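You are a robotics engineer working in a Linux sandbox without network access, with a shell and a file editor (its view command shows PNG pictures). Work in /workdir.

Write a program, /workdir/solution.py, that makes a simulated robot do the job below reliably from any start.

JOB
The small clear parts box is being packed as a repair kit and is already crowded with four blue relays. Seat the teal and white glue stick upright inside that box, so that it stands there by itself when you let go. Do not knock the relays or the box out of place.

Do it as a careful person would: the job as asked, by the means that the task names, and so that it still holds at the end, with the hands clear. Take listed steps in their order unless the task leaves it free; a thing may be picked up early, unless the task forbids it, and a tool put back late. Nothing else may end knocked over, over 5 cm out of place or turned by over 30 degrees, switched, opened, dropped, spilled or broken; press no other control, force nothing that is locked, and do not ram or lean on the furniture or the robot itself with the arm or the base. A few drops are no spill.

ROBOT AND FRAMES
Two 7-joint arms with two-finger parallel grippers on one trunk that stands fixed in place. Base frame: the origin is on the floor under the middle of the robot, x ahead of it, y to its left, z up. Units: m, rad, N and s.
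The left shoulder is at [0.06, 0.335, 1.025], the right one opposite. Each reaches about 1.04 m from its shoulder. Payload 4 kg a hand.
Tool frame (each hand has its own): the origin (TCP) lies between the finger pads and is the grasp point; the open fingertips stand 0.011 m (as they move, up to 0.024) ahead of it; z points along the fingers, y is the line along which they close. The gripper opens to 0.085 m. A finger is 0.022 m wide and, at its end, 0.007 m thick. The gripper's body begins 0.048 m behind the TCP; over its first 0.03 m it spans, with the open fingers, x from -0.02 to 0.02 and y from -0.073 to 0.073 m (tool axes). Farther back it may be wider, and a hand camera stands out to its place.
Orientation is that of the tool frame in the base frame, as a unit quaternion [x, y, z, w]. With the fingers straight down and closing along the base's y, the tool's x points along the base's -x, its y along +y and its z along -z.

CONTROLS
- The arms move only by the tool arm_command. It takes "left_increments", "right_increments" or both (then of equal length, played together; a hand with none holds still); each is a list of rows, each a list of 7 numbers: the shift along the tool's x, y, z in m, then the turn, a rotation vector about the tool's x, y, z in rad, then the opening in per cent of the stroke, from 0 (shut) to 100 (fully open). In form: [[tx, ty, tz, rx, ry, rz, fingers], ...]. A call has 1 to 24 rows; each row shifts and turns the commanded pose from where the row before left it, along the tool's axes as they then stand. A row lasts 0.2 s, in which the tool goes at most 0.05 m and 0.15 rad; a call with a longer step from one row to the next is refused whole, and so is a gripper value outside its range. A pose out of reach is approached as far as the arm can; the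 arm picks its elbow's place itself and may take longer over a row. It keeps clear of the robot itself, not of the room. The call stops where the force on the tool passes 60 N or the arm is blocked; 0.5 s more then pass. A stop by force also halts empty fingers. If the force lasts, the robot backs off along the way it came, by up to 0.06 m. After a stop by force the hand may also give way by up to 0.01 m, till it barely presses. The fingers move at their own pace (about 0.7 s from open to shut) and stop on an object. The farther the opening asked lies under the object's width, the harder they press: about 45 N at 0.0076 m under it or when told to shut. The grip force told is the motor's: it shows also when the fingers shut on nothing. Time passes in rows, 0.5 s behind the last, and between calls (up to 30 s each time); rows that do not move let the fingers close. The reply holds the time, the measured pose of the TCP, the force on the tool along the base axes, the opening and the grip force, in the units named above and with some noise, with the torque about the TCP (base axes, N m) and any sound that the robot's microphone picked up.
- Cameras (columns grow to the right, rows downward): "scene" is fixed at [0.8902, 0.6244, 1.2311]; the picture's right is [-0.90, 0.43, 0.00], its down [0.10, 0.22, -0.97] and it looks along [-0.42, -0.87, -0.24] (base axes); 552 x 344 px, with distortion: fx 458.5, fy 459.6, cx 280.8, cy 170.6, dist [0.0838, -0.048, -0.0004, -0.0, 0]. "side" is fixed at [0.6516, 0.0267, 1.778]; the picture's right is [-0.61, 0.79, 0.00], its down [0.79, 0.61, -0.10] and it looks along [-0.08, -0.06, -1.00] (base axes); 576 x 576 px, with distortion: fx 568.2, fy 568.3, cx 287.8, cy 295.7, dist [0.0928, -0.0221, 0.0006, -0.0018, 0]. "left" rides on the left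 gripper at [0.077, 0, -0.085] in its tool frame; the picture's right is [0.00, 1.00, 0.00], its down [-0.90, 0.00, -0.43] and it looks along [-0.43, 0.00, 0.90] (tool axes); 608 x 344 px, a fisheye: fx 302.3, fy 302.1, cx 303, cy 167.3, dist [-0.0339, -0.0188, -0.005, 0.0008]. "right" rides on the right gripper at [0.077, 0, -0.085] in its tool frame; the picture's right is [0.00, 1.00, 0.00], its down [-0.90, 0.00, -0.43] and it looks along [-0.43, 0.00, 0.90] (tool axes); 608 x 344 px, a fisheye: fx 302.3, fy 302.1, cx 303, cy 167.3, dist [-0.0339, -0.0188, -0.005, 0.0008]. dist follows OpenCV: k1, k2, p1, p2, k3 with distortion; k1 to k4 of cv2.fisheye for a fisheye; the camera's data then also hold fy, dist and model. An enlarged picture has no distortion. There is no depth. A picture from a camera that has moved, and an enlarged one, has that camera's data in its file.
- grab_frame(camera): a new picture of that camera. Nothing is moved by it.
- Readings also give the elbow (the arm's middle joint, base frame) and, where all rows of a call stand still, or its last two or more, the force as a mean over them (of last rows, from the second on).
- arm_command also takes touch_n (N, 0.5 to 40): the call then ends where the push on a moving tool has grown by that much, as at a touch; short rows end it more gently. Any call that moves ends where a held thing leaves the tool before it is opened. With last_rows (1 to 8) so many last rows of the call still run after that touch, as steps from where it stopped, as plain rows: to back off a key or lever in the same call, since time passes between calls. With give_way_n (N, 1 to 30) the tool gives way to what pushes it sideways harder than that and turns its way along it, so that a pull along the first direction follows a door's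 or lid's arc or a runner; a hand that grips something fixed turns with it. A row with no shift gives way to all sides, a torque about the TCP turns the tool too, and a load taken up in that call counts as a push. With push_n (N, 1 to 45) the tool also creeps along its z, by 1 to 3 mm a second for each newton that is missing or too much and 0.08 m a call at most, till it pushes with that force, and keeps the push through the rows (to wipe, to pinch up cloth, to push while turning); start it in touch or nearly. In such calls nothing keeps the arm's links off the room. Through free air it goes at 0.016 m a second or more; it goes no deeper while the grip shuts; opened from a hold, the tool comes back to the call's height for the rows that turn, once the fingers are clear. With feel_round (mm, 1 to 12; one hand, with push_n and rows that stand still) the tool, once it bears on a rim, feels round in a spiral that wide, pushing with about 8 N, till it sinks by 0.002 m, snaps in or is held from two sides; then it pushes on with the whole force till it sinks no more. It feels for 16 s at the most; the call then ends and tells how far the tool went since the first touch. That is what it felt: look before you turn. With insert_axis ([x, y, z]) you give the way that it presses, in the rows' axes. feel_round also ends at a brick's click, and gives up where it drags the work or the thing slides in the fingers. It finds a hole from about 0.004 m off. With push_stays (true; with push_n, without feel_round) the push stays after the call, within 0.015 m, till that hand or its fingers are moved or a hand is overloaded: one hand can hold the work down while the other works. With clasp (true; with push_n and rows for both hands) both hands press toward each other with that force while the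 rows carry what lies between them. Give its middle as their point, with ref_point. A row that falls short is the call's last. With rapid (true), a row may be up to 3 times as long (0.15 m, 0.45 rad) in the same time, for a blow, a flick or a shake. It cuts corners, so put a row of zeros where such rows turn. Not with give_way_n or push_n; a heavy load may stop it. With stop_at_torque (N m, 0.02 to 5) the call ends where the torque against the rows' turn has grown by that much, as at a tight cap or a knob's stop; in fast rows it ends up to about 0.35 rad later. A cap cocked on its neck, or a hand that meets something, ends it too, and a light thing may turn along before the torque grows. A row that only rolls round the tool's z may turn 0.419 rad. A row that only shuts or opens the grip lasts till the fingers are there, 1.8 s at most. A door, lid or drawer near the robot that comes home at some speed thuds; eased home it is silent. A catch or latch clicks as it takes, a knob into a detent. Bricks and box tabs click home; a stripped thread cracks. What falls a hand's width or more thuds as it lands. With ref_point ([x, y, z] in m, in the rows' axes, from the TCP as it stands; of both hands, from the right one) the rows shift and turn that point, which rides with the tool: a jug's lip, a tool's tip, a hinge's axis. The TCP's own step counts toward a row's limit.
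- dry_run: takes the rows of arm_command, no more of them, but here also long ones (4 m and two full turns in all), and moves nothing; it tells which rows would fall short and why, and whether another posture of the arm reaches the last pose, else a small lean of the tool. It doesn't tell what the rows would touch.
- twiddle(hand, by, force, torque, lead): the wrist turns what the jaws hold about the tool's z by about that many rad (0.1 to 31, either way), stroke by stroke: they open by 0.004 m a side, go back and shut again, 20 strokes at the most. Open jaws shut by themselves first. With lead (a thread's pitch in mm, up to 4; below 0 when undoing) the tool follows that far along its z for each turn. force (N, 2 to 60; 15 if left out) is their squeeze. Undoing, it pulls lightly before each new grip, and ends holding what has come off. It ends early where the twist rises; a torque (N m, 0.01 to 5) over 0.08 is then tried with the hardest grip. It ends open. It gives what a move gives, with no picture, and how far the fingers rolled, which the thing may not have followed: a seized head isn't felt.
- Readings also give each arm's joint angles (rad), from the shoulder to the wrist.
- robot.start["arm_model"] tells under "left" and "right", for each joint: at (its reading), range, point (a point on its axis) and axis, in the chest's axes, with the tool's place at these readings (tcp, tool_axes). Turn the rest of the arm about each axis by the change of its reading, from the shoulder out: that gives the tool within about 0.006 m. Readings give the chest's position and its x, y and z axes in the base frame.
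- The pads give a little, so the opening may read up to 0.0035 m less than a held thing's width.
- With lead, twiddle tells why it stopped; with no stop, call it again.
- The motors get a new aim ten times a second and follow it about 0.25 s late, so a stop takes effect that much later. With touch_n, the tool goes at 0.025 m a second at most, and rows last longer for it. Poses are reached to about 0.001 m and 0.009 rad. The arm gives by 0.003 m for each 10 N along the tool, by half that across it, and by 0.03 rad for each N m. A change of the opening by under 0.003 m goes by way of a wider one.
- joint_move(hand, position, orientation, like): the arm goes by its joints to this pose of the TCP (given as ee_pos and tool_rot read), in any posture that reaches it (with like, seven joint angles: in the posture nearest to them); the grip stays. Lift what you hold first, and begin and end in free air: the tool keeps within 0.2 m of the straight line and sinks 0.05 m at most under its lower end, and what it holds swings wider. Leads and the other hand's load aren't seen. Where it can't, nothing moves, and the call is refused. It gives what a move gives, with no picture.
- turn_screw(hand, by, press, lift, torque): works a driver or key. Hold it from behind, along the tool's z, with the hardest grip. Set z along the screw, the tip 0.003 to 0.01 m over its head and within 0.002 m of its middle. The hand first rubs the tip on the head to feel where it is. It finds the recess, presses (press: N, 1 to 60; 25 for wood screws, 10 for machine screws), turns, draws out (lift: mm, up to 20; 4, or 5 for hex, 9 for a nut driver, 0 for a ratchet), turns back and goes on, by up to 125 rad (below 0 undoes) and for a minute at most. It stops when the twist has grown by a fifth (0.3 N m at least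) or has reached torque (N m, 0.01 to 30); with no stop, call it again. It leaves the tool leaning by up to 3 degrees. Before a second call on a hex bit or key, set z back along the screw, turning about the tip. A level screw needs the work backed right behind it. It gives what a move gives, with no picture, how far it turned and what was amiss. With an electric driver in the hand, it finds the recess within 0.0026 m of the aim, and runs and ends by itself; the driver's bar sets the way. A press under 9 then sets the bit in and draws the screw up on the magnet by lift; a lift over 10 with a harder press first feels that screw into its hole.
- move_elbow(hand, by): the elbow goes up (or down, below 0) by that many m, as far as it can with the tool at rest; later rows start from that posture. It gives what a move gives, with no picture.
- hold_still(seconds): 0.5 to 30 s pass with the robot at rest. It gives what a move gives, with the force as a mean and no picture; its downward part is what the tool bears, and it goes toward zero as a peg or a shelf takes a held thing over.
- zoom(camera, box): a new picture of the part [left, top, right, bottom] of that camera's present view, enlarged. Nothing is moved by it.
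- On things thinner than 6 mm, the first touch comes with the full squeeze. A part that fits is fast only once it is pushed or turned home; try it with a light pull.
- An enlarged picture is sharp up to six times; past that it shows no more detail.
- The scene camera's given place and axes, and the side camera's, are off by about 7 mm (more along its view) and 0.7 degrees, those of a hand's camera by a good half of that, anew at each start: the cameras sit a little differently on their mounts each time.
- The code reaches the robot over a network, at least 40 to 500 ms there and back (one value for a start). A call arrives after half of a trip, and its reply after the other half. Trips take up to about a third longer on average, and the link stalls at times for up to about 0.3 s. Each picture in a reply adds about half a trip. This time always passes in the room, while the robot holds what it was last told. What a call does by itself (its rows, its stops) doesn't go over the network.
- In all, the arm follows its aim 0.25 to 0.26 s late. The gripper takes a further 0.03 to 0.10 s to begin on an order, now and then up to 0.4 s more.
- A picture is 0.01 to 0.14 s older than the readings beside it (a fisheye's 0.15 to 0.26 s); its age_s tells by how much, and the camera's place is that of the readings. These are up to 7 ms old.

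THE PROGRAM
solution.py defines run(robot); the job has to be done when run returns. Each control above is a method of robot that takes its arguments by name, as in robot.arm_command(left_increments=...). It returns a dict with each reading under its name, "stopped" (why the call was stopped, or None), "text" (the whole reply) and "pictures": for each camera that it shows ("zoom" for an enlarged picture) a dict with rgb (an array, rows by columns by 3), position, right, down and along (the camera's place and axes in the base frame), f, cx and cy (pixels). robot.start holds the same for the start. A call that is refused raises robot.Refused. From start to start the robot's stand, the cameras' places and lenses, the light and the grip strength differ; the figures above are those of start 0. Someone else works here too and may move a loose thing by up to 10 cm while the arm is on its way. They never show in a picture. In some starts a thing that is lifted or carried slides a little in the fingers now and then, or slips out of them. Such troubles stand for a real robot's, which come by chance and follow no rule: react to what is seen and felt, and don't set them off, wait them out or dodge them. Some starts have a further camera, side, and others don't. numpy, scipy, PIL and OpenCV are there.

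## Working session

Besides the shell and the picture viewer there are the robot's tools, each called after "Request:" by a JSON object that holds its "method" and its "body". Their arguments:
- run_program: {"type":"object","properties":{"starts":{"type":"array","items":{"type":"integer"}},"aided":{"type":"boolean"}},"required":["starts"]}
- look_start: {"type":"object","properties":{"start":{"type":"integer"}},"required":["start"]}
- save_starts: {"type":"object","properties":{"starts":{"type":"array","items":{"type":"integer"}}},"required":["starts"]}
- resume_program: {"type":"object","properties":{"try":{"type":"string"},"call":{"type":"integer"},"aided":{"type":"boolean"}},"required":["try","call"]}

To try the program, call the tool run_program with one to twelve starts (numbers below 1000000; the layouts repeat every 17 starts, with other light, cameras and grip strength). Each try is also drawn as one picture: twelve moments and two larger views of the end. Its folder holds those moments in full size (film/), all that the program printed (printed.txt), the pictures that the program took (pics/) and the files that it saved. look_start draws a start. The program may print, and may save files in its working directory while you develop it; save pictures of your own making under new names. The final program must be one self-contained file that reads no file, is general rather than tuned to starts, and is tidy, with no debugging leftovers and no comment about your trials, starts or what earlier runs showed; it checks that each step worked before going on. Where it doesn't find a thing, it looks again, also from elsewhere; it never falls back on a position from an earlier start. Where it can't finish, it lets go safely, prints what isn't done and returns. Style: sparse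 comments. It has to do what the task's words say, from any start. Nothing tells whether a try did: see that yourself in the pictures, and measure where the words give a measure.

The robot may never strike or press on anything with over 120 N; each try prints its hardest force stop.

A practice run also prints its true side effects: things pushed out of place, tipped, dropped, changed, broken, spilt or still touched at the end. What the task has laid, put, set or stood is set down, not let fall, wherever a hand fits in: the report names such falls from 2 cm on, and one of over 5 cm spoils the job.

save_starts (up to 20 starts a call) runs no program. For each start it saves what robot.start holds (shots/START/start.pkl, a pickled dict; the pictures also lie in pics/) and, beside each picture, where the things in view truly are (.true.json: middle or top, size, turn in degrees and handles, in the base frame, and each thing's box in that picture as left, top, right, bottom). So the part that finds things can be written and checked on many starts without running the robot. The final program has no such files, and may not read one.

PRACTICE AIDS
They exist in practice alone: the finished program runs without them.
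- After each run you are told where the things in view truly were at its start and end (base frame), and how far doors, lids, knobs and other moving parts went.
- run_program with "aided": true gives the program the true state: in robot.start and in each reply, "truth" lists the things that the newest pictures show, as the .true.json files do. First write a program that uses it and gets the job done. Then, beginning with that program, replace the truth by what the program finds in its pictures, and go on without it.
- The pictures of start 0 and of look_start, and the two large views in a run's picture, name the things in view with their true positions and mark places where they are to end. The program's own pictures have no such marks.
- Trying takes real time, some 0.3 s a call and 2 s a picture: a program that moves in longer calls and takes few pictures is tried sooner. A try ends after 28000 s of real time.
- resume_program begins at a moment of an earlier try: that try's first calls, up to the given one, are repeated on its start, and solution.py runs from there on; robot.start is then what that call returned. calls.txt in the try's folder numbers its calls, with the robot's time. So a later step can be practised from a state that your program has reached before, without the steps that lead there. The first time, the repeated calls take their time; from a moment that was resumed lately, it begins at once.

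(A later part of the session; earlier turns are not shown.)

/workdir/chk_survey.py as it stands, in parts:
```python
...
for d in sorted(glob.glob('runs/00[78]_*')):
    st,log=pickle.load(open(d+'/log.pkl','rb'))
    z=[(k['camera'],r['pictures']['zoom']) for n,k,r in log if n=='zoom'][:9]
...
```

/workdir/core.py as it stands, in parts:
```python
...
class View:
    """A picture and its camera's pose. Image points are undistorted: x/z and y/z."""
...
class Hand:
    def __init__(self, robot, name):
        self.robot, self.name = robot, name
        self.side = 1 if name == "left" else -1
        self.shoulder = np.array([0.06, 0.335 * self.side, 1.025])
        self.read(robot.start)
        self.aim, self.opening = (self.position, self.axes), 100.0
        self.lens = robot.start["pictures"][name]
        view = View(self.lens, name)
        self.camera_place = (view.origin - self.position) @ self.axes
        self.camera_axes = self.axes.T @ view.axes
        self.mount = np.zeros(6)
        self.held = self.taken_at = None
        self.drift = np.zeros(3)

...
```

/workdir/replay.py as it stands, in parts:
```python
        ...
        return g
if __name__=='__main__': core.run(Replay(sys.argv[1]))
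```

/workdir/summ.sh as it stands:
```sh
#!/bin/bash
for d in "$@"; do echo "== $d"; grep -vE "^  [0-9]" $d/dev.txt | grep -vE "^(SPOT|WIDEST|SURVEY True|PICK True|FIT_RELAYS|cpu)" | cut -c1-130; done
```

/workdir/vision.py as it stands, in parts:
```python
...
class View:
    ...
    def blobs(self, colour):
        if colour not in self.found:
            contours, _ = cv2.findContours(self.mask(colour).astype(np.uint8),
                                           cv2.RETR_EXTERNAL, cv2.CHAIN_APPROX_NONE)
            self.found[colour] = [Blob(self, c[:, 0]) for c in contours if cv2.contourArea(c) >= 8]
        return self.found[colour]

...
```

Request:
{"method": "run_program", "body": {"starts": [17,18,19,20,21,22,23,24,25,26]}}

```text
start 17: the program ran to its end; ended at 188 s after 130 calls; force stops 0; side effects: none; picture: runs/009_start17/film.png
truly, at the start (base frame, m): glue stick middle [0.65, 0.02, 0.908], turned -90.0 degrees; clear parts box middle [0.77, -0.005, 0.885], turned -70.0 degrees; blue relay middle [0.746, 0.002, 0.869], turned -90.0 degrees; blue relay middle [0.756, -0.026, 0.869], turned -53.0 degrees; blue relay middle [0.783, 0.016, 0.869], turned -16.0 degrees
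truly, at the end (base frame, m): glue stick middle [0.768, -0.004, 0.91], turned -97.0 degrees; clear parts box middle [0.77, -0.005, 0.885], turned -70.0 degrees; fn key middle [0.7, -0.211, 0.876], slid to -0.0 (shut 0.0, open 0.001); left ctrl key middle [0.707, -0.228, 0.876], slid to -0.0 (shut 0.0, open 0.001); left alt key middle [0.715, -0.246, 0.876], slid to -0.0 (shut 0.0, open 0.001); left shift key middle [0.721, -0.215, 0.876], slid to -0.0 (shut 0.0, open 0.001); menu key middle [0.723, -0.266, 0.876], slid to -0.0 (shut 0.0, open 0.001); z key middle [0.733, -0.243, 0.876], slid to -0.0 (shut 0.0, open 0.001); caps key middle [0.735, -0.204, 0.876], slid to -0.0 (shut 0.0, open 0.001); a key middle [0.745, -0.228, 0.876], slid to -0.0 (shut 0.0, open 0.001); x key middle [0.74, -0.261, 0.876], slid to -0.0 (shut 0.0, open 0.001); tab key middle [0.75, -0.195, 0.876], slid to -0.0 (shut 0.0, open 0.001); s key middle [0.753, -0.245, 0.876], slid to -0.0 (shut 0.0, open 0.001); c key middle [0.748, -0.278, 0.876], slid to -0.0 (shut 0.0, open 0.001); q key middle [0.759, -0.217, 0.876], slid to -0.0 (shut 0.0, open 0.001); d key middle [0.76, -0.263, 0.876], slid to -0.0 (shut 0.0, open 0.001)
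truly, parts that move: fn key slides from 0 (shut) to 1 (open) mm: -0 at the start, -0 to -0 on the way, -0 at the end; left ctrl key slides from 0 (shut) to 1 (open) mm: -0 at the start, -0 to -0 on the way, -0 at the end; left alt key slides from 0 (shut) to 1 (open) mm: -0 at the start, -0 to -0 on the way, -0 at the end; left shift key slides from 0 (shut) to 1 (open) mm: -0 at the start, -0 to -0 on the way, -0 at the end; menu key slides from 0 (shut) to 1 (open) mm: -0 at the start, -0 to -0 on the way, -0 at the end; z key slides from 0 (shut) to 1 (open) mm: -0 at the start, -0 to -0 on the way, -0 at the end; caps key slides from 0 (shut) to 1 (open) mm: -0 at the start, -0 to -0 on the way, -0 at the end; a key slides from 0 (shut) to 1 (open) mm: -0 at the start, -0 to -0 on the way, -0 at the end
The glue stick stands in the box.

start 18: the program ran to its end; ended at 166 s after 94 calls; force stops 0; side effects: none; picture: runs/009_start18/film.png
truly, at the start (base frame, m): glue stick middle [0.75, 0.02, 0.908], turned -90.0 degrees; clear parts box middle [0.87, -0.005, 0.885], turned -70.0 degrees
truly, at the end (base frame, m): glue stick middle [0.867, -0.003, 0.91], turned -95.0 degrees; clear parts box middle [0.87, -0.005, 0.885], turned -70.0 degrees; fn key middle [0.8, -0.211, 0.876], slid to -0.0 (shut 0.0, open 0.001); left ctrl key middle [0.807, -0.228, 0.876], slid to -0.0 (shut 0.0, open 0.001); left alt key middle [0.815, -0.246, 0.876], slid to -0.0 (shut 0.0, open 0.001); left shift key middle [0.821, -0.215, 0.876], slid to -0.0 (shut 0.0, open 0.001); menu key middle [0.823, -0.266, 0.876], slid to -0.0 (shut 0.0, open 0.001); z key middle [0.833, -0.243, 0.876], slid to -0.0 (shut 0.0, open 0.001); caps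 key middle [0.835, -0.204, 0.876], slid to -0.0 (shut 0.0, open 0.001); x key middle [0.84, -0.261, 0.876], slid to -0.0 (shut 0.0, open 0.001); a key middle [0.845, -0.228, 0.876], slid to -0.0 (shut 0.0, open 0.001); tab key middle [0.85, -0.195, 0.876], slid to -0.0 (shut 0.0, open 0.001); s key middle [0.853, -0.245, 0.876], slid to -0.0 (shut 0.0, open 0.001); c key middle [0.848, -0.278, 0.876], slid to -0.0 (shut 0.0, open 0.001); q key middle [0.859, -0.217, 0.876], slid to -0.0 (shut 0.0, open 0.001); d key middle [0.86, -0.263, 0.876], slid to -0.0 (shut 0.0, open 0.001)
truly, parts that move: fn key slides from 0 (shut) to 1 (open) mm: -0 at the start, -0 to -0 on the way, -0 at the end; left ctrl key slides from 0 (shut) to 1 (open) mm: -0 at the start, -0 to -0 on the way, -0 at the end; left alt key slides from 0 (shut) to 1 (open) mm: -0 at the start, -0 to -0 on the way, -0 at the end; left shift key slides from 0 (shut) to 1 (open) mm: -0 at the start, -0 to -0 on the way, -0 at the end; menu key slides from 0 (shut) to 1 (open) mm: -0 at the start, -0 to -0 on the way, -0 at the end; z key slides from 0 (shut) to 1 (open) mm: -0 at the start, -0 to -0 on the way, -0 at the end; caps key slides from 0 (shut) to 1 (open) mm: -0 at the start, -0 to -0 on the way, -0 at the end; x key slides from 0 (shut) to 1 (open) mm: -0 at the start, -0 to -0 on the way, -0 at the end
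The glue stick stands in the box.

start 19: the program ran to its end; ended at 143 s after 93 calls; force stops 0; side effects: none; picture: runs/009_start19/film.png
truly, at the start (base frame, m): glue stick middle [0.7, 0.02, 0.908], turned -90.0 degrees; clear parts box middle [0.82, -0.005, 0.885], turned -70.0 degrees; fn key middle [0.75, -0.211, 0.876], slid to -0.0 (shut 0.0, open 0.001); left ctrl key middle [0.757, -0.229, 0.876], slid to -0.0 (shut 0.0, open 0.001); left shift key middle [0.771, -0.215, 0.876], slid to -0.0 (shut 0.0, open 0.001); left alt key middle [0.765, -0.246, 0.876], slid to -0.0 (shut 0.0, open 0.001); caps key middle [0.785, -0.204, 0.876], slid to -0.0 (shut 0.0, open 0.001); menu key middle [0.773, -0.266, 0.876], slid to -0.0 (shut 0.0, open 0.001); z key middle [0.783, -0.244, 0.876], slid to -0.0 (shut 0.0, open 0.001)
truly, at the end (base frame, m): glue stick middle [0.818, -0.004, 0.91], turned -96.0 degrees; clear parts box middle [0.82, -0.005, 0.885], turned -70.0 degrees; fn key middle [0.75, -0.211, 0.876], slid to -0.0 (shut 0.0, open 0.001); left ctrl key middle [0.757, -0.229, 0.876], slid to -0.0 (shut 0.0, open 0.001); left alt key middle [0.765, -0.246, 0.876], slid to -0.0 (shut 0.0, open 0.001); left shift key middle [0.771, -0.215, 0.876], slid to -0.0 (shut 0.0, open 0.001); menu key middle [0.773, -0.266, 0.876], slid to -0.0 (shut 0.0, open 0.001); z key middle [0.783, -0.244, 0.876], slid to -0.0 (shut 0.0, open 0.001); caps key middle [0.785, -0.204, 0.876], slid to -0.0 (shut 0.0, open 0.001); x key middle [0.79, -0.261, 0.876], slid to -0.0 (shut 0.0, open 0.001); a key middle [0.795, -0.228, 0.876], slid to -0.0 (shut 0.0, open 0.001); tab key middle [0.8, -0.195, 0.876], slid to -0.0 (shut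 0.0, open 0.001); s key middle [0.802, -0.245, 0.876], slid to -0.0 (shut 0.0, open 0.001); c key middle [0.798, -0.278, 0.876], slid to -0.0 (shut 0.0, open 0.001); q key middle [0.809, -0.217, 0.876], slid to -0.0 (shut 0.0, open 0.001); d key middle [0.81, -0.263, 0.876], slid to -0.0 (shut 0.0, open 0.001)
truly, parts that move: fn key slides from 0 (shut) to 1 (open) mm: -0 at the start, -0 to -0 on the way, -0 at the end; left ctrl key slides from 0 (shut) to 1 (open) mm: -0 at the start, -0 to -0 on the way, -0 at the end; left shift key slides from 0 (shut) to 1 (open) mm: -0 at the start, -0 to -0 on the way, -0 at the end; left alt key slides from 0 (shut) to 1 (open) mm: -0 at the start, -0 to -0 on the way, -0 at the end; caps key slides from 0 (shut) to 1 (open) mm: -0 at the start, -0 to -0 on the way, -0 at the end; menu key slides from 0 (shut) to 1 (open) mm: -0 at the start, -0 to -0 on the way, -0 at the end; z key slides from 0 (shut) to 1 (open) mm: -0 at the start, -0 to -0 on the way, -0 at the end; x key slides from 0 (shut) to 1 (open) mm: -0 at the start, -0 to -0 on the way, -0 at the end
The glue stick stands in the box.

start 20: the program ran to its end; ended at 126 s after 94 calls; force stops 0; side effects: none; picture: runs/009_start20/film.png
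truly, at the start (base frame, m): glue stick middle [0.65, 0.02, 0.908], turned -90.0 degrees; clear parts box middle [0.77, -0.005, 0.885], turned -70.0 degrees; fn key middle [0.7, -0.211, 0.876], slid to -0.0 (shut 0.0, open 0.001); left ctrl key middle [0.707, -0.229, 0.876], slid to -0.0 (shut 0.0, open 0.001); left alt key middle [0.715, -0.246, 0.876], slid to -0.0 (shut 0.0, open 0.001); left shift key middle [0.721, -0.215, 0.876], slid to -0.0 (shut 0.0, open 0.001); menu key middle [0.723, -0.266, 0.876], slid to -0.0 (shut 0.0, open 0.001); caps key middle [0.735, -0.204, 0.876], slid to -0.0 (shut 0.0, open 0.001); z key middle [0.733, -0.244, 0.876], slid to -0.0 (shut 0.0, open 0.001); a key middle [0.745, -0.228, 0.876], slid to -0.0 (shut 0.0, open 0.001); tab key middle [0.75, -0.195, 0.876], slid to -0.0 (shut 0.0, open 0.001); x key middle [0.74, -0.261, 0.876], slid to -0.0 (shut 0.0, open 0.001); blue relay middle [0.746, 0.002, 0.869], turned -90.0 degrees; s key middle [0.752, -0.245, 0.876], slid to -0.0 (shut 0.0, open 0.001); q key middle [0.759, -0.217, 0.876], slid to -0.0 (shut 0.0, open 0.001); c key middle [0.748, -0.278, 0.876], slid to -0.0 (shut 0.0, open 0.001)
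truly, at the end (base frame, m): glue stick middle [0.768, -0.004, 0.91], turned -97.0 degrees; clear parts box middle [0.77, -0.005, 0.885], turned -70.0 degrees; fn key middle [0.7, -0.211, 0.876], slid to -0.0 (shut 0.0, open 0.001); left ctrl key middle [0.707, -0.229, 0.876], slid to -0.0 (shut 0.0, open 0.001); left alt key middle [0.715, -0.246, 0.876], slid to -0.0 (shut 0.0, open 0.001); left shift key middle [0.721, -0.215, 0.876], slid to -0.0 (shut 0.0, open 0.001); menu key middle [0.723, -0.266, 0.876], slid to -0.0 (shut 0.0, open 0.001); z key middle [0.733, -0.244, 0.876], slid to -0.0 (shut 0.0, open 0.001); caps key middle [0.735, -0.204, 0.876], slid to -0.0 (shut 0.0, open 0.001); a key middle [0.745, -0.228, 0.876], slid to -0.0 (shut 0.0, open 0.001); x key middle [0.74, -0.261, 0.876], slid to -0.0 (shut 0.0, open 0.001); tab key middle [0.75, -0.195, 0.876], slid to -0.0 (shut 0.0, open 0.001); s key middle [0.752, -0.245, 0.876], slid to -0.0 (shut 0.0, open 0.001); c key middle [0.748, -0.278, 0.876], slid to -0.0 (shut 0.0, open 0.001); q key middle [0.759, -0.217, 0.876], slid to -0.0 (shut 0.0, open 0.001); d key middle [0.76, -0.263, 0.876], slid to -0.0 (shut 0.0, open 0.001)
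truly, parts that move: fn key slides from 0 (shut) to 1 (open) mm: -0 at the start, -0 to -0 on the way, -0 at the end; left ctrl key slides from 0 (shut) to 1 (open) mm: -0 at the start, -0 to -0 on the way, -0 at the end; left alt key slides from 0 (shut) to 1 (open) mm: -0 at the start, -0 to -0 on the way, -0 at the end; left shift key slides from 0 (shut) to 1 (open) mm: -0 at the start, -0 to -0 on the way, -0 at the end; menu key slides from 0 (shut) to 1 (open) mm: -0 at the start, -0 to -0 on the way, -0 at the end; caps key slides from 0 (shut) to 1 (open) mm: -0 at the start, -0 to -0 on the way, -0 at the end; z key slides from 0 (shut) to 1 (open) mm: -0 at the start, -0 to -0 on the way, -0 at the end; a key slides from 0 (shut) to 1 (open) mm: -0 at the start, -0 to -0 on the way, -0 at the end
The glue stick stands in the box.

start 21: the program ran to its end; ended at 168 s after 98 calls; force stops 0; side effects: none; picture: runs/009_start21/film.png
truly, at the start (base frame, m): glue stick middle [0.75, 0.02, 0.908], turned -90.0 degrees; clear parts box middle [0.87, -0.005, 0.885], turned -70.0 degrees
truly, at the end (base frame, m): glue stick middle [0.868, -0.003, 0.91], turned -95.0 degrees; clear parts box middle [0.87, -0.005, 0.885], turned -70.0 degrees; fn key middle [0.8, -0.211, 0.876], slid to -0.0 (shut 0.0, open 0.001); left ctrl key middle [0.807, -0.229, 0.876], slid to -0.0 (shut 0.0, open 0.001); left alt key middle [0.815, -0.246, 0.876], slid to -0.0 (shut 0.0, open 0.001); left shift key middle [0.821, -0.215, 0.876], slid to -0.0 (shut 0.0, open 0.001); menu key middle [0.823, -0.266, 0.876], slid to -0.0 (shut 0.0, open 0.001); z key middle [0.833, -0.244, 0.876], slid to -0.0 (shut 0.0, open 0.001); caps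 key middle [0.835, -0.204, 0.876], slid to -0.0 (shut 0.0, open 0.001); x key middle [0.84, -0.261, 0.876], slid to -0.0 (shut 0.0, open 0.001); a key middle [0.845, -0.228, 0.876], slid to -0.0 (shut 0.0, open 0.001); tab key middle [0.85, -0.195, 0.876], slid to -0.0 (shut 0.0, open 0.001); s key middle [0.852, -0.245, 0.876], slid to -0.0 (shut 0.0, open 0.001); c key middle [0.848, -0.278, 0.876], slid to -0.0 (shut 0.0, open 0.001); q key middle [0.859, -0.217, 0.876], slid to -0.0 (shut 0.0, open 0.001); d key middle [0.86, -0.263, 0.876], slid to -0.0 (shut 0.0, open 0.001)
truly, parts that move: fn key slides from 0 (shut) to 1 (open) mm: -0 at the start, -0 to -0 on the way, -0 at the end; left ctrl key slides from 0 (shut) to 1 (open) mm: -0 at the start, -0 to -0 on the way, -0 at the end; left alt key slides from 0 (shut) to 1 (open) mm: -0 at the start, -0 to -0 on the way, -0 at the end; left shift key slides from 0 (shut) to 1 (open) mm: -0 at the start, -0 to -0 on the way, -0 at the end; menu key slides from 0 (shut) to 1 (open) mm: -0 at the start, -0 to -0 on the way, -0 at the end; z key slides from 0 (shut) to 1 (open) mm: -0 at the start, -0 to -0 on the way, -0 at the end; caps key slides from 0 (shut) to 1 (open) mm: -0 at the start, -0 to -0 on the way, -0 at the end; x key slides from 0 (shut) to 1 (open) mm: -0 at the start, -0 to -0 on the way, -0 at the end
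The glue stick stands in the box.

start 22: the program ran to its end; ended at 153 s after 94 calls; force stops 0; side effects: none; picture: runs/009_start22/film.png
truly, at the start (base frame, m): glue stick middle [0.7, 0.02, 0.908], turned -90.0 degrees; clear parts box middle [0.82, -0.005, 0.885], turned -70.0 degrees
truly, at the end (base frame, m): glue stick middle [0.818, -0.005, 0.91], turned -95.0 degrees; clear parts box middle [0.82, -0.005, 0.885], turned -70.0 degrees; fn key middle [0.75, -0.211, 0.876], slid to -0.0 (shut 0.0, open 0.001); left ctrl key middle [0.757, -0.229, 0.876], slid to -0.0 (shut 0.0, open 0.001); left alt key middle [0.765, -0.246, 0.876], slid to -0.0 (shut 0.0, open 0.001); left shift key middle [0.771, -0.215, 0.876], slid to -0.0 (shut 0.0, open 0.001); menu key middle [0.773, -0.266, 0.876], slid to -0.0 (shut 0.0, open 0.001); z key middle [0.783, -0.244, 0.876], slid to -0.0 (shut 0.0, open 0.001); caps key middle [0.785, -0.204, 0.876], slid to -0.0 (shut 0.0, open 0.001); x key middle [0.79, -0.261, 0.876], slid to -0.0 (shut 0.0, open 0.001); a key middle [0.795, -0.228, 0.876], slid to -0.0 (shut 0.0, open 0.001); tab key middle [0.8, -0.195, 0.876], slid to -0.0 (shut 0.0, open 0.001); s key middle [0.802, -0.245, 0.876], slid to -0.0 (shut 0.0, open 0.001); c key middle [0.798, -0.278, 0.876], slid to -0.0 (shut 0.0, open 0.001); q key middle [0.809, -0.217, 0.876], slid to -0.0 (shut 0.0, open 0.001); d key middle [0.81, -0.263, 0.876], slid to -0.0 (shut 0.0, open 0.001)
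truly, parts that move: fn key slides from 0 (shut) to 1 (open) mm: -0 at the start, -0 to -0 on the way, -0 at the end; left ctrl key slides from 0 (shut) to 1 (open) mm: -0 at the start, -0 to -0 on the way, -0 at the end; left alt key slides from 0 (shut) to 1 (open) mm: -0 at the start, -0 to -0 on the way, -0 at the end; left shift key slides from 0 (shut) to 1 (open) mm: -0 at the start, -0 to -0 on the way, -0 at the end; menu key slides from 0 (shut) to 1 (open) mm: -0 at the start, -0 to -0 on the way, -0 at the end; z key slides from 0 (shut) to 1 (open) mm: -0 at the start, -0 to -0 on the way, -0 at the end; caps key slides from 0 (shut) to 1 (open) mm: -0 at the start, -0 to -0 on the way, -0 at the end; x key slides from 0 (shut) to 1 (open) mm: -0 at the start, -0 to -0 on the way, -0 at the end
The glue stick stands in the box.

start 23: the program ran to its end; ended at 157 s after 94 calls; force stops 0; side effects: none; picture: runs/009_start23/film.png
truly, at the start (base frame, m): glue stick middle [0.65, 0.02, 0.908], turned -90.0 degrees; clear parts box middle [0.77, -0.005, 0.885], turned -70.0 degrees; fn key middle [0.7, -0.211, 0.876], slid to -0.0 (shut 0.0, open 0.001); left ctrl key middle [0.707, -0.229, 0.876], slid to -0.0 (shut 0.0, open 0.001); left shift key middle [0.721, -0.215, 0.876], slid to -0.0 (shut 0.0, open 0.001); left alt key middle [0.715, -0.246, 0.876], slid to -0.0 (shut 0.0, open 0.001); caps key middle [0.735, -0.204, 0.876], slid to -0.0 (shut 0.0, open 0.001); menu key middle [0.723, -0.266, 0.876], slid to -0.0 (shut 0.0, open 0.001); z key middle [0.733, -0.244, 0.876], slid to -0.0 (shut 0.0, open 0.001); a key middle [0.745, -0.228, 0.876], slid to -0.0 (shut 0.0, open 0.001); tab key middle [0.75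, -0.195, 0.876], slid to -0.0 (shut 0.0, open 0.001); x key middle [0.74, -0.261, 0.876], slid to -0.0 (shut 0.0, open 0.001); s key middle [0.752, -0.245, 0.876], slid to -0.0 (shut 0.0, open 0.001); q key middle [0.759, -0.217, 0.876], slid to -0.0 (shut 0.0, open 0.001); backtick key middle [0.764, -0.184, 0.876], slid to -0.0 (shut 0.0, open 0.001); c key middle [0.748, -0.278, 0.876], slid to -0.0 (shut 0.0, open 0.001)
truly, at the end (base frame, m): glue stick middle [0.767, -0.004, 0.91], turned -96.0 degrees; clear parts box middle [0.77, -0.005, 0.885], turned -70.0 degrees; fn key middle [0.7, -0.211, 0.876], slid to -0.0 (shut 0.0, open 0.001); left ctrl key middle [0.707, -0.229, 0.876], slid to -0.0 (shut 0.0, open 0.001); left alt key middle [0.715, -0.246, 0.876], slid to -0.0 (shut 0.0, open 0.001); left shift key middle [0.721, -0.215, 0.876], slid to -0.0 (shut 0.0, open 0.001); menu key middle [0.723, -0.266, 0.876], slid to -0.0 (shut 0.0, open 0.001); z key middle [0.733, -0.244, 0.876], slid to -0.0 (shut 0.0, open 0.001); caps key middle [0.735, -0.204, 0.876], slid to -0.0 (shut 0.0, open 0.001); a key middle [0.745, -0.228, 0.876], slid to -0.0 (shut 0.0, open 0.001); x key middle [0.74, -0.261, 0.876], slid to -0.0 (shut 0.0, open 0.001); tab key middle [0.75, -0.195, 0.876], slid to -0.0 (shut 0.0, open 0.001); s key middle [0.752, -0.245, 0.876], slid to -0.0 (shut 0.0, open 0.001); c key middle [0.748, -0.278, 0.876], slid to -0.0 (shut 0.0, open 0.001); q key middle [0.759, -0.217, 0.876], slid to -0.0 (shut 0.0, open 0.001); d key middle [0.76, -0.263, 0.876], slid to -0.0 (shut 0.0, open 0.001)
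truly, parts that move: fn key slides from 0 (shut) to 1 (open) mm: -0 at the start, -0 to -0 on the way, -0 at the end; left ctrl key slides from 0 (shut) to 1 (open) mm: -0 at the start, -0 to -0 on the way, -0 at the end; left shift key slides from 0 (shut) to 1 (open) mm: -0 at the start, -0 to -0 on the way, -0 at the end; left alt key slides from 0 (shut) to 1 (open) mm: -0 at the start, -0 to -0 on the way, -0 at the end; caps key slides from 0 (shut) to 1 (open) mm: -0 at the start, -0 to -0 on the way, -0 at the end; menu key slides from 0 (shut) to 1 (open) mm: -0 at the start, -0 to -0 on the way, -0 at the end; z key slides from 0 (shut) to 1 (open) mm: -0 at the start, -0 to -0 on the way, -0 at the end; a key slides from 0 (shut) to 1 (open) mm: -0 at the start, -0 to -0 on the way, -0 at the end
The glue stick stands in the box.

start 24: the program ran to its end; ended at 156 s after 98 calls; force stops 0; side effects: none; picture: runs/009_start24/film.png
truly, at the start (base frame, m): glue stick middle [0.75, 0.02, 0.908], turned -90.0 degrees; clear parts box middle [0.87, -0.005, 0.885], turned -70.0 degrees; fn key middle [0.8, -0.211, 0.876], slid to -0.0 (shut 0.0, open 0.001); left ctrl key middle [0.807, -0.228, 0.876], slid to -0.0 (shut 0.0, open 0.001); left alt key middle [0.815, -0.246, 0.876], slid to -0.0 (shut 0.0, open 0.001); left shift key middle [0.821, -0.215, 0.876], slid to -0.0 (shut 0.0, open 0.001)
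truly, at the end (base frame, m): glue stick middle [0.868, -0.004, 0.91], turned -95.0 degrees; clear parts box middle [0.87, -0.005, 0.885], turned -70.0 degrees; fn key middle [0.8, -0.211, 0.876], slid to -0.0 (shut 0.0, open 0.001); left ctrl key middle [0.807, -0.228, 0.876], slid to -0.0 (shut 0.0, open 0.001); left alt key middle [0.815, -0.246, 0.876], slid to -0.0 (shut 0.0, open 0.001); left shift key middle [0.821, -0.215, 0.876], slid to -0.0 (shut 0.0, open 0.001); menu key middle [0.823, -0.266, 0.876], slid to -0.0 (shut 0.0, open 0.001); z key middle [0.833, -0.243, 0.876], slid to -0.0 (shut 0.0, open 0.001); caps key middle [0.835, -0.204, 0.876], slid to -0.0 (shut 0.0, open 0.001); x key middle [0.84, -0.261, 0.876], slid to -0.0 (shut 0.0, open 0.001); a key middle [0.845, -0.228, 0.876], slid to -0.0 (shut 0.0, open 0.001); tab key middle [0.85, -0.195, 0.876], slid to -0.0 (shut 0.0, open 0.001); s key middle [0.853, -0.245, 0.876], slid to -0.0 (shut 0.0, open 0.001); c key middle [0.848, -0.278, 0.876], slid to -0.0 (shut 0.0, open 0.001); q key middle [0.859, -0.217, 0.876], slid to -0.0 (shut 0.0, open 0.001); d key middle [0.86, -0.263, 0.876], slid to -0.0 (shut 0.0, open 0.001)
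truly, parts that move: fn key slides from 0 (shut) to 1 (open) mm: -0 at the start, -0 to -0 on the way, -0 at the end; left ctrl key slides from 0 (shut) to 1 (open) mm: -0 at the start, -0 to -0 on the way, -0 at the end; left alt key slides from 0 (shut) to 1 (open) mm: -0 at the start, -0 to -0 on the way, -0 at the end; left shift key slides from 0 (shut) to 1 (open) mm: -0 at the start, -0 to -0 on the way, -0 at the end; menu key slides from 0 (shut) to 1 (open) mm: -0 at the start, -0 to -0 on the way, -0 at the end; z key slides from 0 (shut) to 1 (open) mm: -0 at the start, -0 to -0 on the way, -0 at the end; caps key slides from 0 (shut) to 1 (open) mm: -0 at the start, -0 to -0 on the way, -0 at the end; x key slides from 0 (shut) to 1 (open) mm: -0 at the start, -0 to -0 on the way, -0 at the end
The glue stick stands in the box.

start 25: the program ran to its end; ended at 151 s after 93 calls; force stops 0; side effects: none; picture: runs/009_start25/film.png
truly, at the start (base frame, m): glue stick middle [0.7, 0.02, 0.908], turned -90.0 degrees; clear parts box middle [0.82, -0.005, 0.885], turned -70.0 degrees; fn key middle [0.75, -0.211, 0.876], slid to -0.0 (shut 0.0, open 0.001); left ctrl key middle [0.757, -0.229, 0.876], slid to -0.0 (shut 0.0, open 0.001); left shift key middle [0.771, -0.215, 0.876], slid to -0.0 (shut 0.0, open 0.001); left alt key middle [0.765, -0.246, 0.876], slid to -0.0 (shut 0.0, open 0.001); caps key middle [0.785, -0.204, 0.876], slid to -0.0 (shut 0.0, open 0.001); menu key middle [0.773, -0.266, 0.876], slid to -0.0 (shut 0.0, open 0.001); z key middle [0.783, -0.244, 0.876], slid to -0.0 (shut 0.0, open 0.001); tab key middle [0.8, -0.195, 0.876], slid to -0.0 (shut 0.0, open 0.001); a key middle [0.795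, -0.228, 0.876], slid to -0.0 (shut 0.0, open 0.001)
truly, at the end (base frame, m): glue stick middle [0.819, -0.003, 0.91], turned -98.0 degrees; clear parts box middle [0.82, -0.005, 0.885], turned -70.0 degrees; fn key middle [0.75, -0.211, 0.876], slid to -0.0 (shut 0.0, open 0.001); left ctrl key middle [0.757, -0.229, 0.876], slid to -0.0 (shut 0.0, open 0.001); left alt key middle [0.765, -0.246, 0.876], slid to -0.0 (shut 0.0, open 0.001); left shift key middle [0.771, -0.215, 0.876], slid to -0.0 (shut 0.0, open 0.001); menu key middle [0.773, -0.266, 0.876], slid to -0.0 (shut 0.0, open 0.001); z key middle [0.783, -0.244, 0.876], slid to -0.0 (shut 0.0, open 0.001); caps key middle [0.785, -0.204, 0.876], slid to -0.0 (shut 0.0, open 0.001); x key middle [0.79, -0.261, 0.876], slid to -0.0 (shut 0.0, open 0.001); a key middle [0.795, -0.228, 0.876], slid to -0.0 (shut 0.0, open 0.001); tab key middle [0.8, -0.195, 0.876], slid to -0.0 (shut 0.0, open 0.001); s key middle [0.802, -0.245, 0.876], slid to -0.0 (shut 0.0, open 0.001); c key middle [0.798, -0.278, 0.876], slid to -0.0 (shut 0.0, open 0.001); q key middle [0.809, -0.217, 0.876], slid to -0.0 (shut 0.0, open 0.001); d key middle [0.81, -0.263, 0.876], slid to -0.0 (shut 0.0, open 0.001)
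truly, parts that move: fn key slides from 0 (shut) to 1 (open) mm: -0 at the start, -0 to -0 on the way, -0 at the end; left ctrl key slides from 0 (shut) to 1 (open) mm: -0 at the start, -0 to -0 on the way, -0 at the end; left shift key slides from 0 (shut) to 1 (open) mm: -0 at the start, -0 to -0 on the way, -0 at the end; left alt key slides from 0 (shut) to 1 (open) mm: -0 at the start, -0 to -0 on the way, -0 at the end; caps key slides from 0 (shut) to 1 (open) mm: -0 at the start, -0 to -0 on the way, -0 at the end; menu key slides from 0 (shut) to 1 (open) mm: -0 at the start, -0 to -0 on the way, -0 at the end; z key slides from 0 (shut) to 1 (open) mm: -0 at the start, -0 to -0 on the way, -0 at the end; tab key slides from 0 (shut) to 1 (open) mm: -0 at the start, -0 to -0 on the way, -0 at the end
The glue stick stands in the box.

start 26: the program ran to its end; ended at 161 s after 97 calls; force stops 0; side effects: none; picture: runs/009_start26/film.png
truly, at the start (base frame, m): glue stick middle [0.65, 0.02, 0.908], turned -90.0 degrees; clear parts box middle [0.77, -0.005, 0.885], turned -70.0 degrees
truly, at the end (base frame, m): glue stick middle [0.767, -0.004, 0.91], turned -96.0 degrees; clear parts box middle [0.77, -0.005, 0.885], turned -70.0 degrees; fn key middle [0.7, -0.211, 0.876], slid to -0.0 (shut 0.0, open 0.001); left ctrl key middle [0.707, -0.228, 0.876], slid to -0.0 (shut 0.0, open 0.001); left alt key middle [0.715, -0.246, 0.876], slid to -0.0 (shut 0.0, open 0.001); left shift key middle [0.721, -0.215, 0.876], slid to -0.0 (shut 0.0, open 0.001); menu key middle [0.723, -0.266, 0.876], slid to -0.0 (shut 0.0, open 0.001); z key middle [0.733, -0.243, 0.876], slid to -0.0 (shut 0.0, open 0.001); caps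 key middle [0.735, -0.204, 0.876], slid to -0.0 (shut 0.0, open 0.001); a key middle [0.745, -0.228, 0.876], slid to -0.0 (shut 0.0, open 0.001); x key middle [0.74, -0.261, 0.876], slid to -0.0 (shut 0.0, open 0.001); tab key middle [0.75, -0.195, 0.876], slid to -0.0 (shut 0.0, open 0.001); s key middle [0.753, -0.245, 0.876], slid to -0.0 (shut 0.0, open 0.001); c key middle [0.748, -0.278, 0.876], slid to -0.0 (shut 0.0, open 0.001); q key middle [0.759, -0.217, 0.876], slid to -0.0 (shut 0.0, open 0.001); d key middle [0.76, -0.263, 0.876], slid to -0.0 (shut 0.0, open 0.001)
truly, parts that move: fn key slides from 0 (shut) to 1 (open) mm: -0 at the start, -0 to -0 on the way, -0 at the end; left ctrl key slides from 0 (shut) to 1 (open) mm: -0 at the start, -0 to -0 on the way, -0 at the end; left alt key slides from 0 (shut) to 1 (open) mm: -0 at the start, -0 to -0 on the way, -0 at the end; left shift key slides from 0 (shut) to 1 (open) mm: -0 at the start, -0 to -0 on the way, -0 at the end; menu key slides from 0 (shut) to 1 (open) mm: -0 at the start, -0 to -0 on the way, -0 at the end; z key slides from 0 (shut) to 1 (open) mm: -0 at the start, -0 to -0 on the way, -0 at the end; caps key slides from 0 (shut) to 1 (open) mm: -0 at the start, -0 to -0 on the way, -0 at the end; a key slides from 0 (shut) to 1 (open) mm: -0 at the start, -0 to -0 on the way, -0 at the end
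The glue stick stands in the box.
```

```bash
cd /workdir && ./summ.sh runs/009_start17 runs/009_start18; for k in FIT_STICK IS_SHOWN IS_SEATED; do grep -h "^$k" runs/009_*/dev.txt | cut -c1-90 | head -22; done; grep -h "FIT_HELD" runs/009_*/dev.txt | awk '{print}' | cut -c1-80 | grep -E "None|[2-9]\.[0-9]"
```

```text
== runs/009_start17
FIT_STICK Stick(foot=[0.6513 0.0207 0.8601] axis=[-0.001  0.003  1.   ])
IS_SHOWN True 183 of 334
IS_SHOWN True 147 of 187
FIT_HELD_STICK None
MEASURE False foot-gap [ 0.4 -0.4 74.5] tilt 0.002
FIT_HELD_STICK dtop [-1.8  0.7 -2.7] dfoot [-0.   0.8 -2.7]
MEASURE True foot-gap [ 0.3  1.2 72.6] tilt 0.020
FIT_HELD_STICK dtop [ 0.9 -0.1 -0.4] dfoot [-0.8 -0.2 -0.3]
MEASURE True foot-gap [-0.1 -1.1 18.8] tilt 0.016
FIT_HELD_STICK dtop [ 0.1 -0.2  0. ] dfoot [-0.2 -0.2  0. ]
MEASURE True foot-gap [-0.4 -0.  19.6] tilt 0.003
FINISH short right by [ 0.3 -0.2  4.8]
FIT_HELD_STICK dtop [0.1 0.  0.1] dfoot [0.4 0.  0.1]
MEASURE True foot-gap [-0.1 -0.   0.7] tilt 0.003
IS_SEATED True [-0.1 -0.   0.7] tilt 0.003
FIT_STICK Stick(foot=[ 0.7702 -0.0032  0.8617] axis=[-0.006  0.004  1.   ])
IS_SEATED True [ 1.7 -0.3 -0.3] tilt 0.007
The glue stick stands in the box.
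== runs/009_start18
FIT_STICK Stick(foot=[0.7501 0.0197 0.8612] axis=[-0.016  0.003  1.   ])
IS_SHOWN True 181 of 328
IS_SHOWN True 193 of 241
FIT_HELD_STICK dtop [-0.3 -0.2  0.4] dfoot [-1.3 -0.2  0.4]
MEASURE True foot-gap [-1.5 -1.  74.5] tilt 0.010
FIT_HELD_STICK dtop [-0.1  0.1 -0.3] dfoot [ 0.2  0.1 -0.3]
MEASURE True foot-gap [ 0.5  0.9 19.9] tilt 0.003
FINISH short right by [-1.   0.9  4.9]
FIT_HELD_STICK dtop [ 0.2 -0.1  0.2] dfoot [ 0.3 -0.1  0.2]
MEASURE True foot-gap [-0.6  0.6  0.4] tilt 0.004
IS_SEATED True [-0.6  0.6  0.4] tilt 0.004
FIT_STICK Stick(foot=[ 0.8679 -0.0038  0.8638] axis=[-0.021  0.008  1.   ])
IS_SEATED True [0.8 0.2 0.8] tilt 0.022
The glue stick stands in the box.
FIT_STICK Stick(foot=[0.6513 0.0207 0.8601] axis=[-0.001  0.003  1.   ])
FIT_STICK Stick(foot=[ 0.7702 -0.0032  0.8617] axis=[-0.006  0.004  1.   ])
FIT_STICK Stick(foot=[0.7501 0.0197 0.8612] axis=[-0.016  0.003  1.   ])
FIT_STICK Stick(foot=[ 0.8679 -0.0038  0.8638] axis=[-0.021  0.008  1.   ])
FIT_STICK Stick(foot=[0.7006 0.0196 0.8609] axis=[-0.014  0.     1.   ])
FIT_STICK Stick(foot=[ 0.8189 -0.0045  0.8629] axis=[-0.018  0.002  1.   ])
FIT_STICK Stick(foot=[0.6486 0.019  0.8599] axis=[0.016 0.01  1.   ])
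FIT_STICK Stick(foot=[ 0.7672 -0.0025  0.8629] axis=[ 0.012 -0.019  1.   ])
FIT_STICK Stick(foot=[0.7493 0.0191 0.8603] axis=[0.005 0.007 1.   ])
FIT_STICK Stick(foot=[ 0.8684 -0.0029  0.8619] axis=[-0.    -0.003  1.   ])
FIT_STICK Stick(foot=[0.6988 0.0195 0.8606] axis=[0.012 0.005 1.   ])
FIT_STICK Stick(foot=[ 0.8188 -0.0053  0.863 ] axis=[-0.006 -0.001  1.   ])
FIT_STICK Stick(foot=[0.6509 0.0196 0.8615] axis=[-0.014  0.002  1.   ])
FIT_STICK Stick(foot=[ 0.7687 -0.0045  0.8634] axis=[-0.019  0.003  1.   ])
FIT_STICK Stick(foot=[0.7514 0.0193 0.8606] axis=[-0.016  0.006  1.   ])
FIT_STICK Stick(foot=[ 0.8685 -0.0047  0.8625] axis=[-0.004  0.012  1.   ])
FIT_STICK Stick(foot=[0.7005 0.0191 0.8598] axis=[-0.006  0.004  1.   ])
FIT_STICK Stick(foot=[ 0.8202 -0.0039  0.862 ] axis=[-0.007  0.005  1.   ])
FIT_STICK Stick(foot=[0.6513 0.0203 0.86  ] axis=[-0.014  0.001  1.   ])
FIT_STICK Stick(foot=[ 0.7673 -0.0044  0.8623] axis=[-0.003  0.006  1.   ])
IS_SHOWN True 183 of 334
IS_SHOWN True 147 of 187
IS_SHOWN True 181 of 328
IS_SHOWN True 193 of 241
IS_SHOWN True 180 of 327
IS_SHOWN True 193 of 249
IS_SHOWN True 179 of 324
IS_SHOWN True 156 of 173
IS_SHOWN True 187 of 332
IS_SHOWN True 167 of 188
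IS_SHOWN True 180 of 325
IS_SHOWN True 146 of 182
IS_SHOWN True 183 of 336
IS_SHOWN True 148 of 188
IS_SHOWN True 177 of 322
IS_SHOWN True 189 of 236
IS_SHOWN True 184 of 338
IS_SHOWN True 150 of 188
IS_SHOWN True 185 of 338
IS_SHOWN True 152 of 183
IS_SEATED True [-0.1 -0.   0.7] tilt 0.003
IS_SEATED True [ 1.7 -0.3 -0.3] tilt 0.007
IS_SEATED True [-0.6  0.6  0.4] tilt 0.004
IS_SEATED True [0.8 0.2 0.8] tilt 0.022
IS_SEATED True [ 0.2 -0.6  0.2] tilt 0.002
IS_SEATED True [ 1.5 -0.5 -0.3] tilt 0.018
IS_SEATED True [ 0.4 -0.1  0.7] tilt 0.005
IS_SEATED True [-0.7  1.8  1.3] tilt 0.022
IS_SEATED True [0.5 0.8 0.2] tilt 0.007
IS_SEATED True [0.5 1.1 0.1] tilt 0.003
IS_SEATED True [ 0.1 -1.3  0.4] tilt 0.001
IS_SEATED True [ 1.1 -1.2  0.6] tilt 0.006
IS_SEATED True [-0.4 -0.3  0.4] tilt 0.004
IS_SEATED True [ 0.9 -0.1  0.4] tilt 0.019
IS_SEATED True [0.3 0.3 0.5] tilt 0.002
IS_SEATED True [ 0.3 -0.5  0.8] tilt 0.013
IS_SEATED True [1.6 0.5 0.2] tilt 0.007
IS_SEATED True [ 2.3 -0.  -0.2] tilt 0.009
IS_SEATED True [-0.7 -0.3  0.6] tilt 0.006
IS_SEATED True [-0.9 -0.9  0.6] tilt 0.007
FIT_HELD_STICK None
FIT_HELD_STICK dtop [-1.8  0.7 -2.7] dfoot [-0.   0.8 -2.7]
```

```bash
cd /workdir && export OMP_NUM_THREADS=1 && sed -n 28,62p runs/009_start17/dev.txt | cut -c1-150; cat > overlay.py <<'EOF'
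import sys,pickle,numpy as np,cv2,core
def draw(pic,cam,size=440):
    v=core.View(pic,cam); im=np.ascontiguousarray(pic['rgb']).copy()
    for col,c in (('blue',(255,255,0)),('teal',(255,0,255))):
        for b in v.blobs[col]: cv2.polylines(im,[b.contour.astype(np.int32)],True,c,1)
    h,w=im.shape[:2]; s=size/max(h,w); im=cv2.resize(im,(int(w*s),int(h*s)),interpolation=cv2.INTER_AREA)
    o=np.zeros((size,size,3),np.uint8); o[:im.shape[0],:im.shape[1]]=im; return o
if __name__=='__main__':
    st,log=pickle.load(open(sys.argv[1]+'/log.pkl','rb')); ims=[]
    for i in sys.argv[2:]:
        n,k,r=log[int(i)-1]; im=draw(list(r['pictures'].values())[0],k['camera']); cv2.putText(im,i+' '+k['camera'],(5,20),0,0.6,(255,0,0),2); ims.append(im)
    n=min(len(ims),3)
    while len(ims)%n: ims.append(ims[0]*0)
    cv2.imwrite('/tmp/o.jpg',np.vstack([np.hstack(ims[i:i+n]) for i in range(0,len(ims),n)])[...,::-1],[1,88])
EOF
```

```text
  41 zoom left 
FIT_RELAYS misfit 0.00018 mounts [[-1.6, 1.4, -1.5, -1.9, -2.0, -9.1], [2.5, 4.2, 7.7, -4.9, 7.0, -12.7]] four-blob views [1, 1, 1, 1, 1, 1, 1, 1, 0]
SURVEY True
WIDEST_GAP [[0.7682, -0.003, 0.8622], 0.014946530464358721]
  42 t=61.9 arm_command right [0.6, -0.2192, 1.1446] w=0.0849 j=[0.438, 0.012, 0.33, 1.998, -0.857, 0.215, 0.951]  
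  44 t=65.9 arm_command left [0.6003, 0.2196, 1.1439] w=0.0856 j=[-0.353, 0.038, -0.473, 1.981, -0.827, 0.194, 0.934]  
  46 grab_frame scene 
  47 grab_frame side 
  48 grab_frame right 
  49 grab_frame left 
SPOT [[0.651, 0.0192, 0.9457], [0.7076, -0.6094, 0.8862]]
  50 t=70.4 arm_command left [0.5944, 0.1921, 1.0836] w=0.0856 j=[-0.581, 0.538, -0.497, 1.611, -0.932, 1.077, 1.899]  
  52 t=75.1 arm_command right [0.5578, 0.0019, 1.0256] w=0.0849 j=[1.26, 0.408, 0.511, 2.049, -1.201, -0.422, 0.674]  
  54 zoom right 
  55 zoom left 
FIT_STICK Stick(foot=[0.6513 0.0207 0.8601] axis=[-0.001  0.003  1.   ])
  56 t=79.2 arm_command right [0.6008, 0.0104, 0.9667] w=0.0849 j=[1.072, 0.579, 0.375, 1.997, -0.904, -0.471, 0.367]  
  58 zoom right 
IS_SHOWN True 183 of 334
  59 t=83.1 arm_command right [0.6513, 0.0206, 0.9375] w=0.0849 j=[0.963, 0.702, 0.333, 1.866, -0.813, -0.447, 0.302]  
  61 zoom right 
IS_SHOWN True 147 of 187
  62 t=86.0 arm_command right [0.6513, 0.0206, 0.9373] w=0.0238 j=[0.963, 0.702, 0.333, 1.866, -0.812, -0.447, 0.302]  
PICK True
  64 t=89.9 arm_command right [0.6528, 0.0202, 1.0152] w=0.0238 j=[1.14, 0.592, 0.6, 1.806, -1.077, -0.218, 0.567]  
  66 t=92.9 arm_command left [0.7111, 0.1697, 0.9996] w=0.0856 j=[-0.393, 0.862, -0.443, 1.285, -0.859, 0.998, 1.852]  
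  68 t=99.9 arm_command right [0.7686, -0.0037, 1.0141] w=0.0238 j=[1.126, 0.888, 0.998, 1.482, -1.211, 0.162, 0.468]  
  70 zoom right 
  71 zoom left 
FIT_HELD_STICK None
MEASURE False foot-gap [ 0.4 -0.4 74.5] tilt 0.002
  72 t=102.9 arm_command right [0.7685, -0.0037, 1.0139] w=0.0238 j=[1.126, 0.89, 0.998, 1.482, -1.211, 0.162, 0.468]  
  74 t=107.2 arm_command right [0.6008, -0.218, 1.143] w=0.0238 j=[0.305, 0.019, 0.199, 1.997, -0.915, 0.215, 1.007]  
  76 t=111.4 arm_command left [0.5988, 0.2192, 1.145] w=0.0856 j=[-0.283, 0.031, -0.403, 1.979, -0.787, 0.202, 0.885]  
  78 grab_frame scene 
```

```bash
cd /workdir && export OMP_NUM_THREADS=1 && grep -n "zoom" runs/009_start17/dev.txt | tail -12 | cut -c1-40 | tr '\n' ' '; python3 overlay.py runs/009_start17 58 61 70 71 54 55
```

```text
74:  93 zoom left  76:  96 zoom left  84:  103 zoom right  85:  104 zoom left  89:  107 zoom right  90:  108 zoom left  94:  111 zoom right  95:  112 zoom left  100:  115 zoom right  101:  116 zoom left  109:  125 zoom right  110:  126 zoom left  
```

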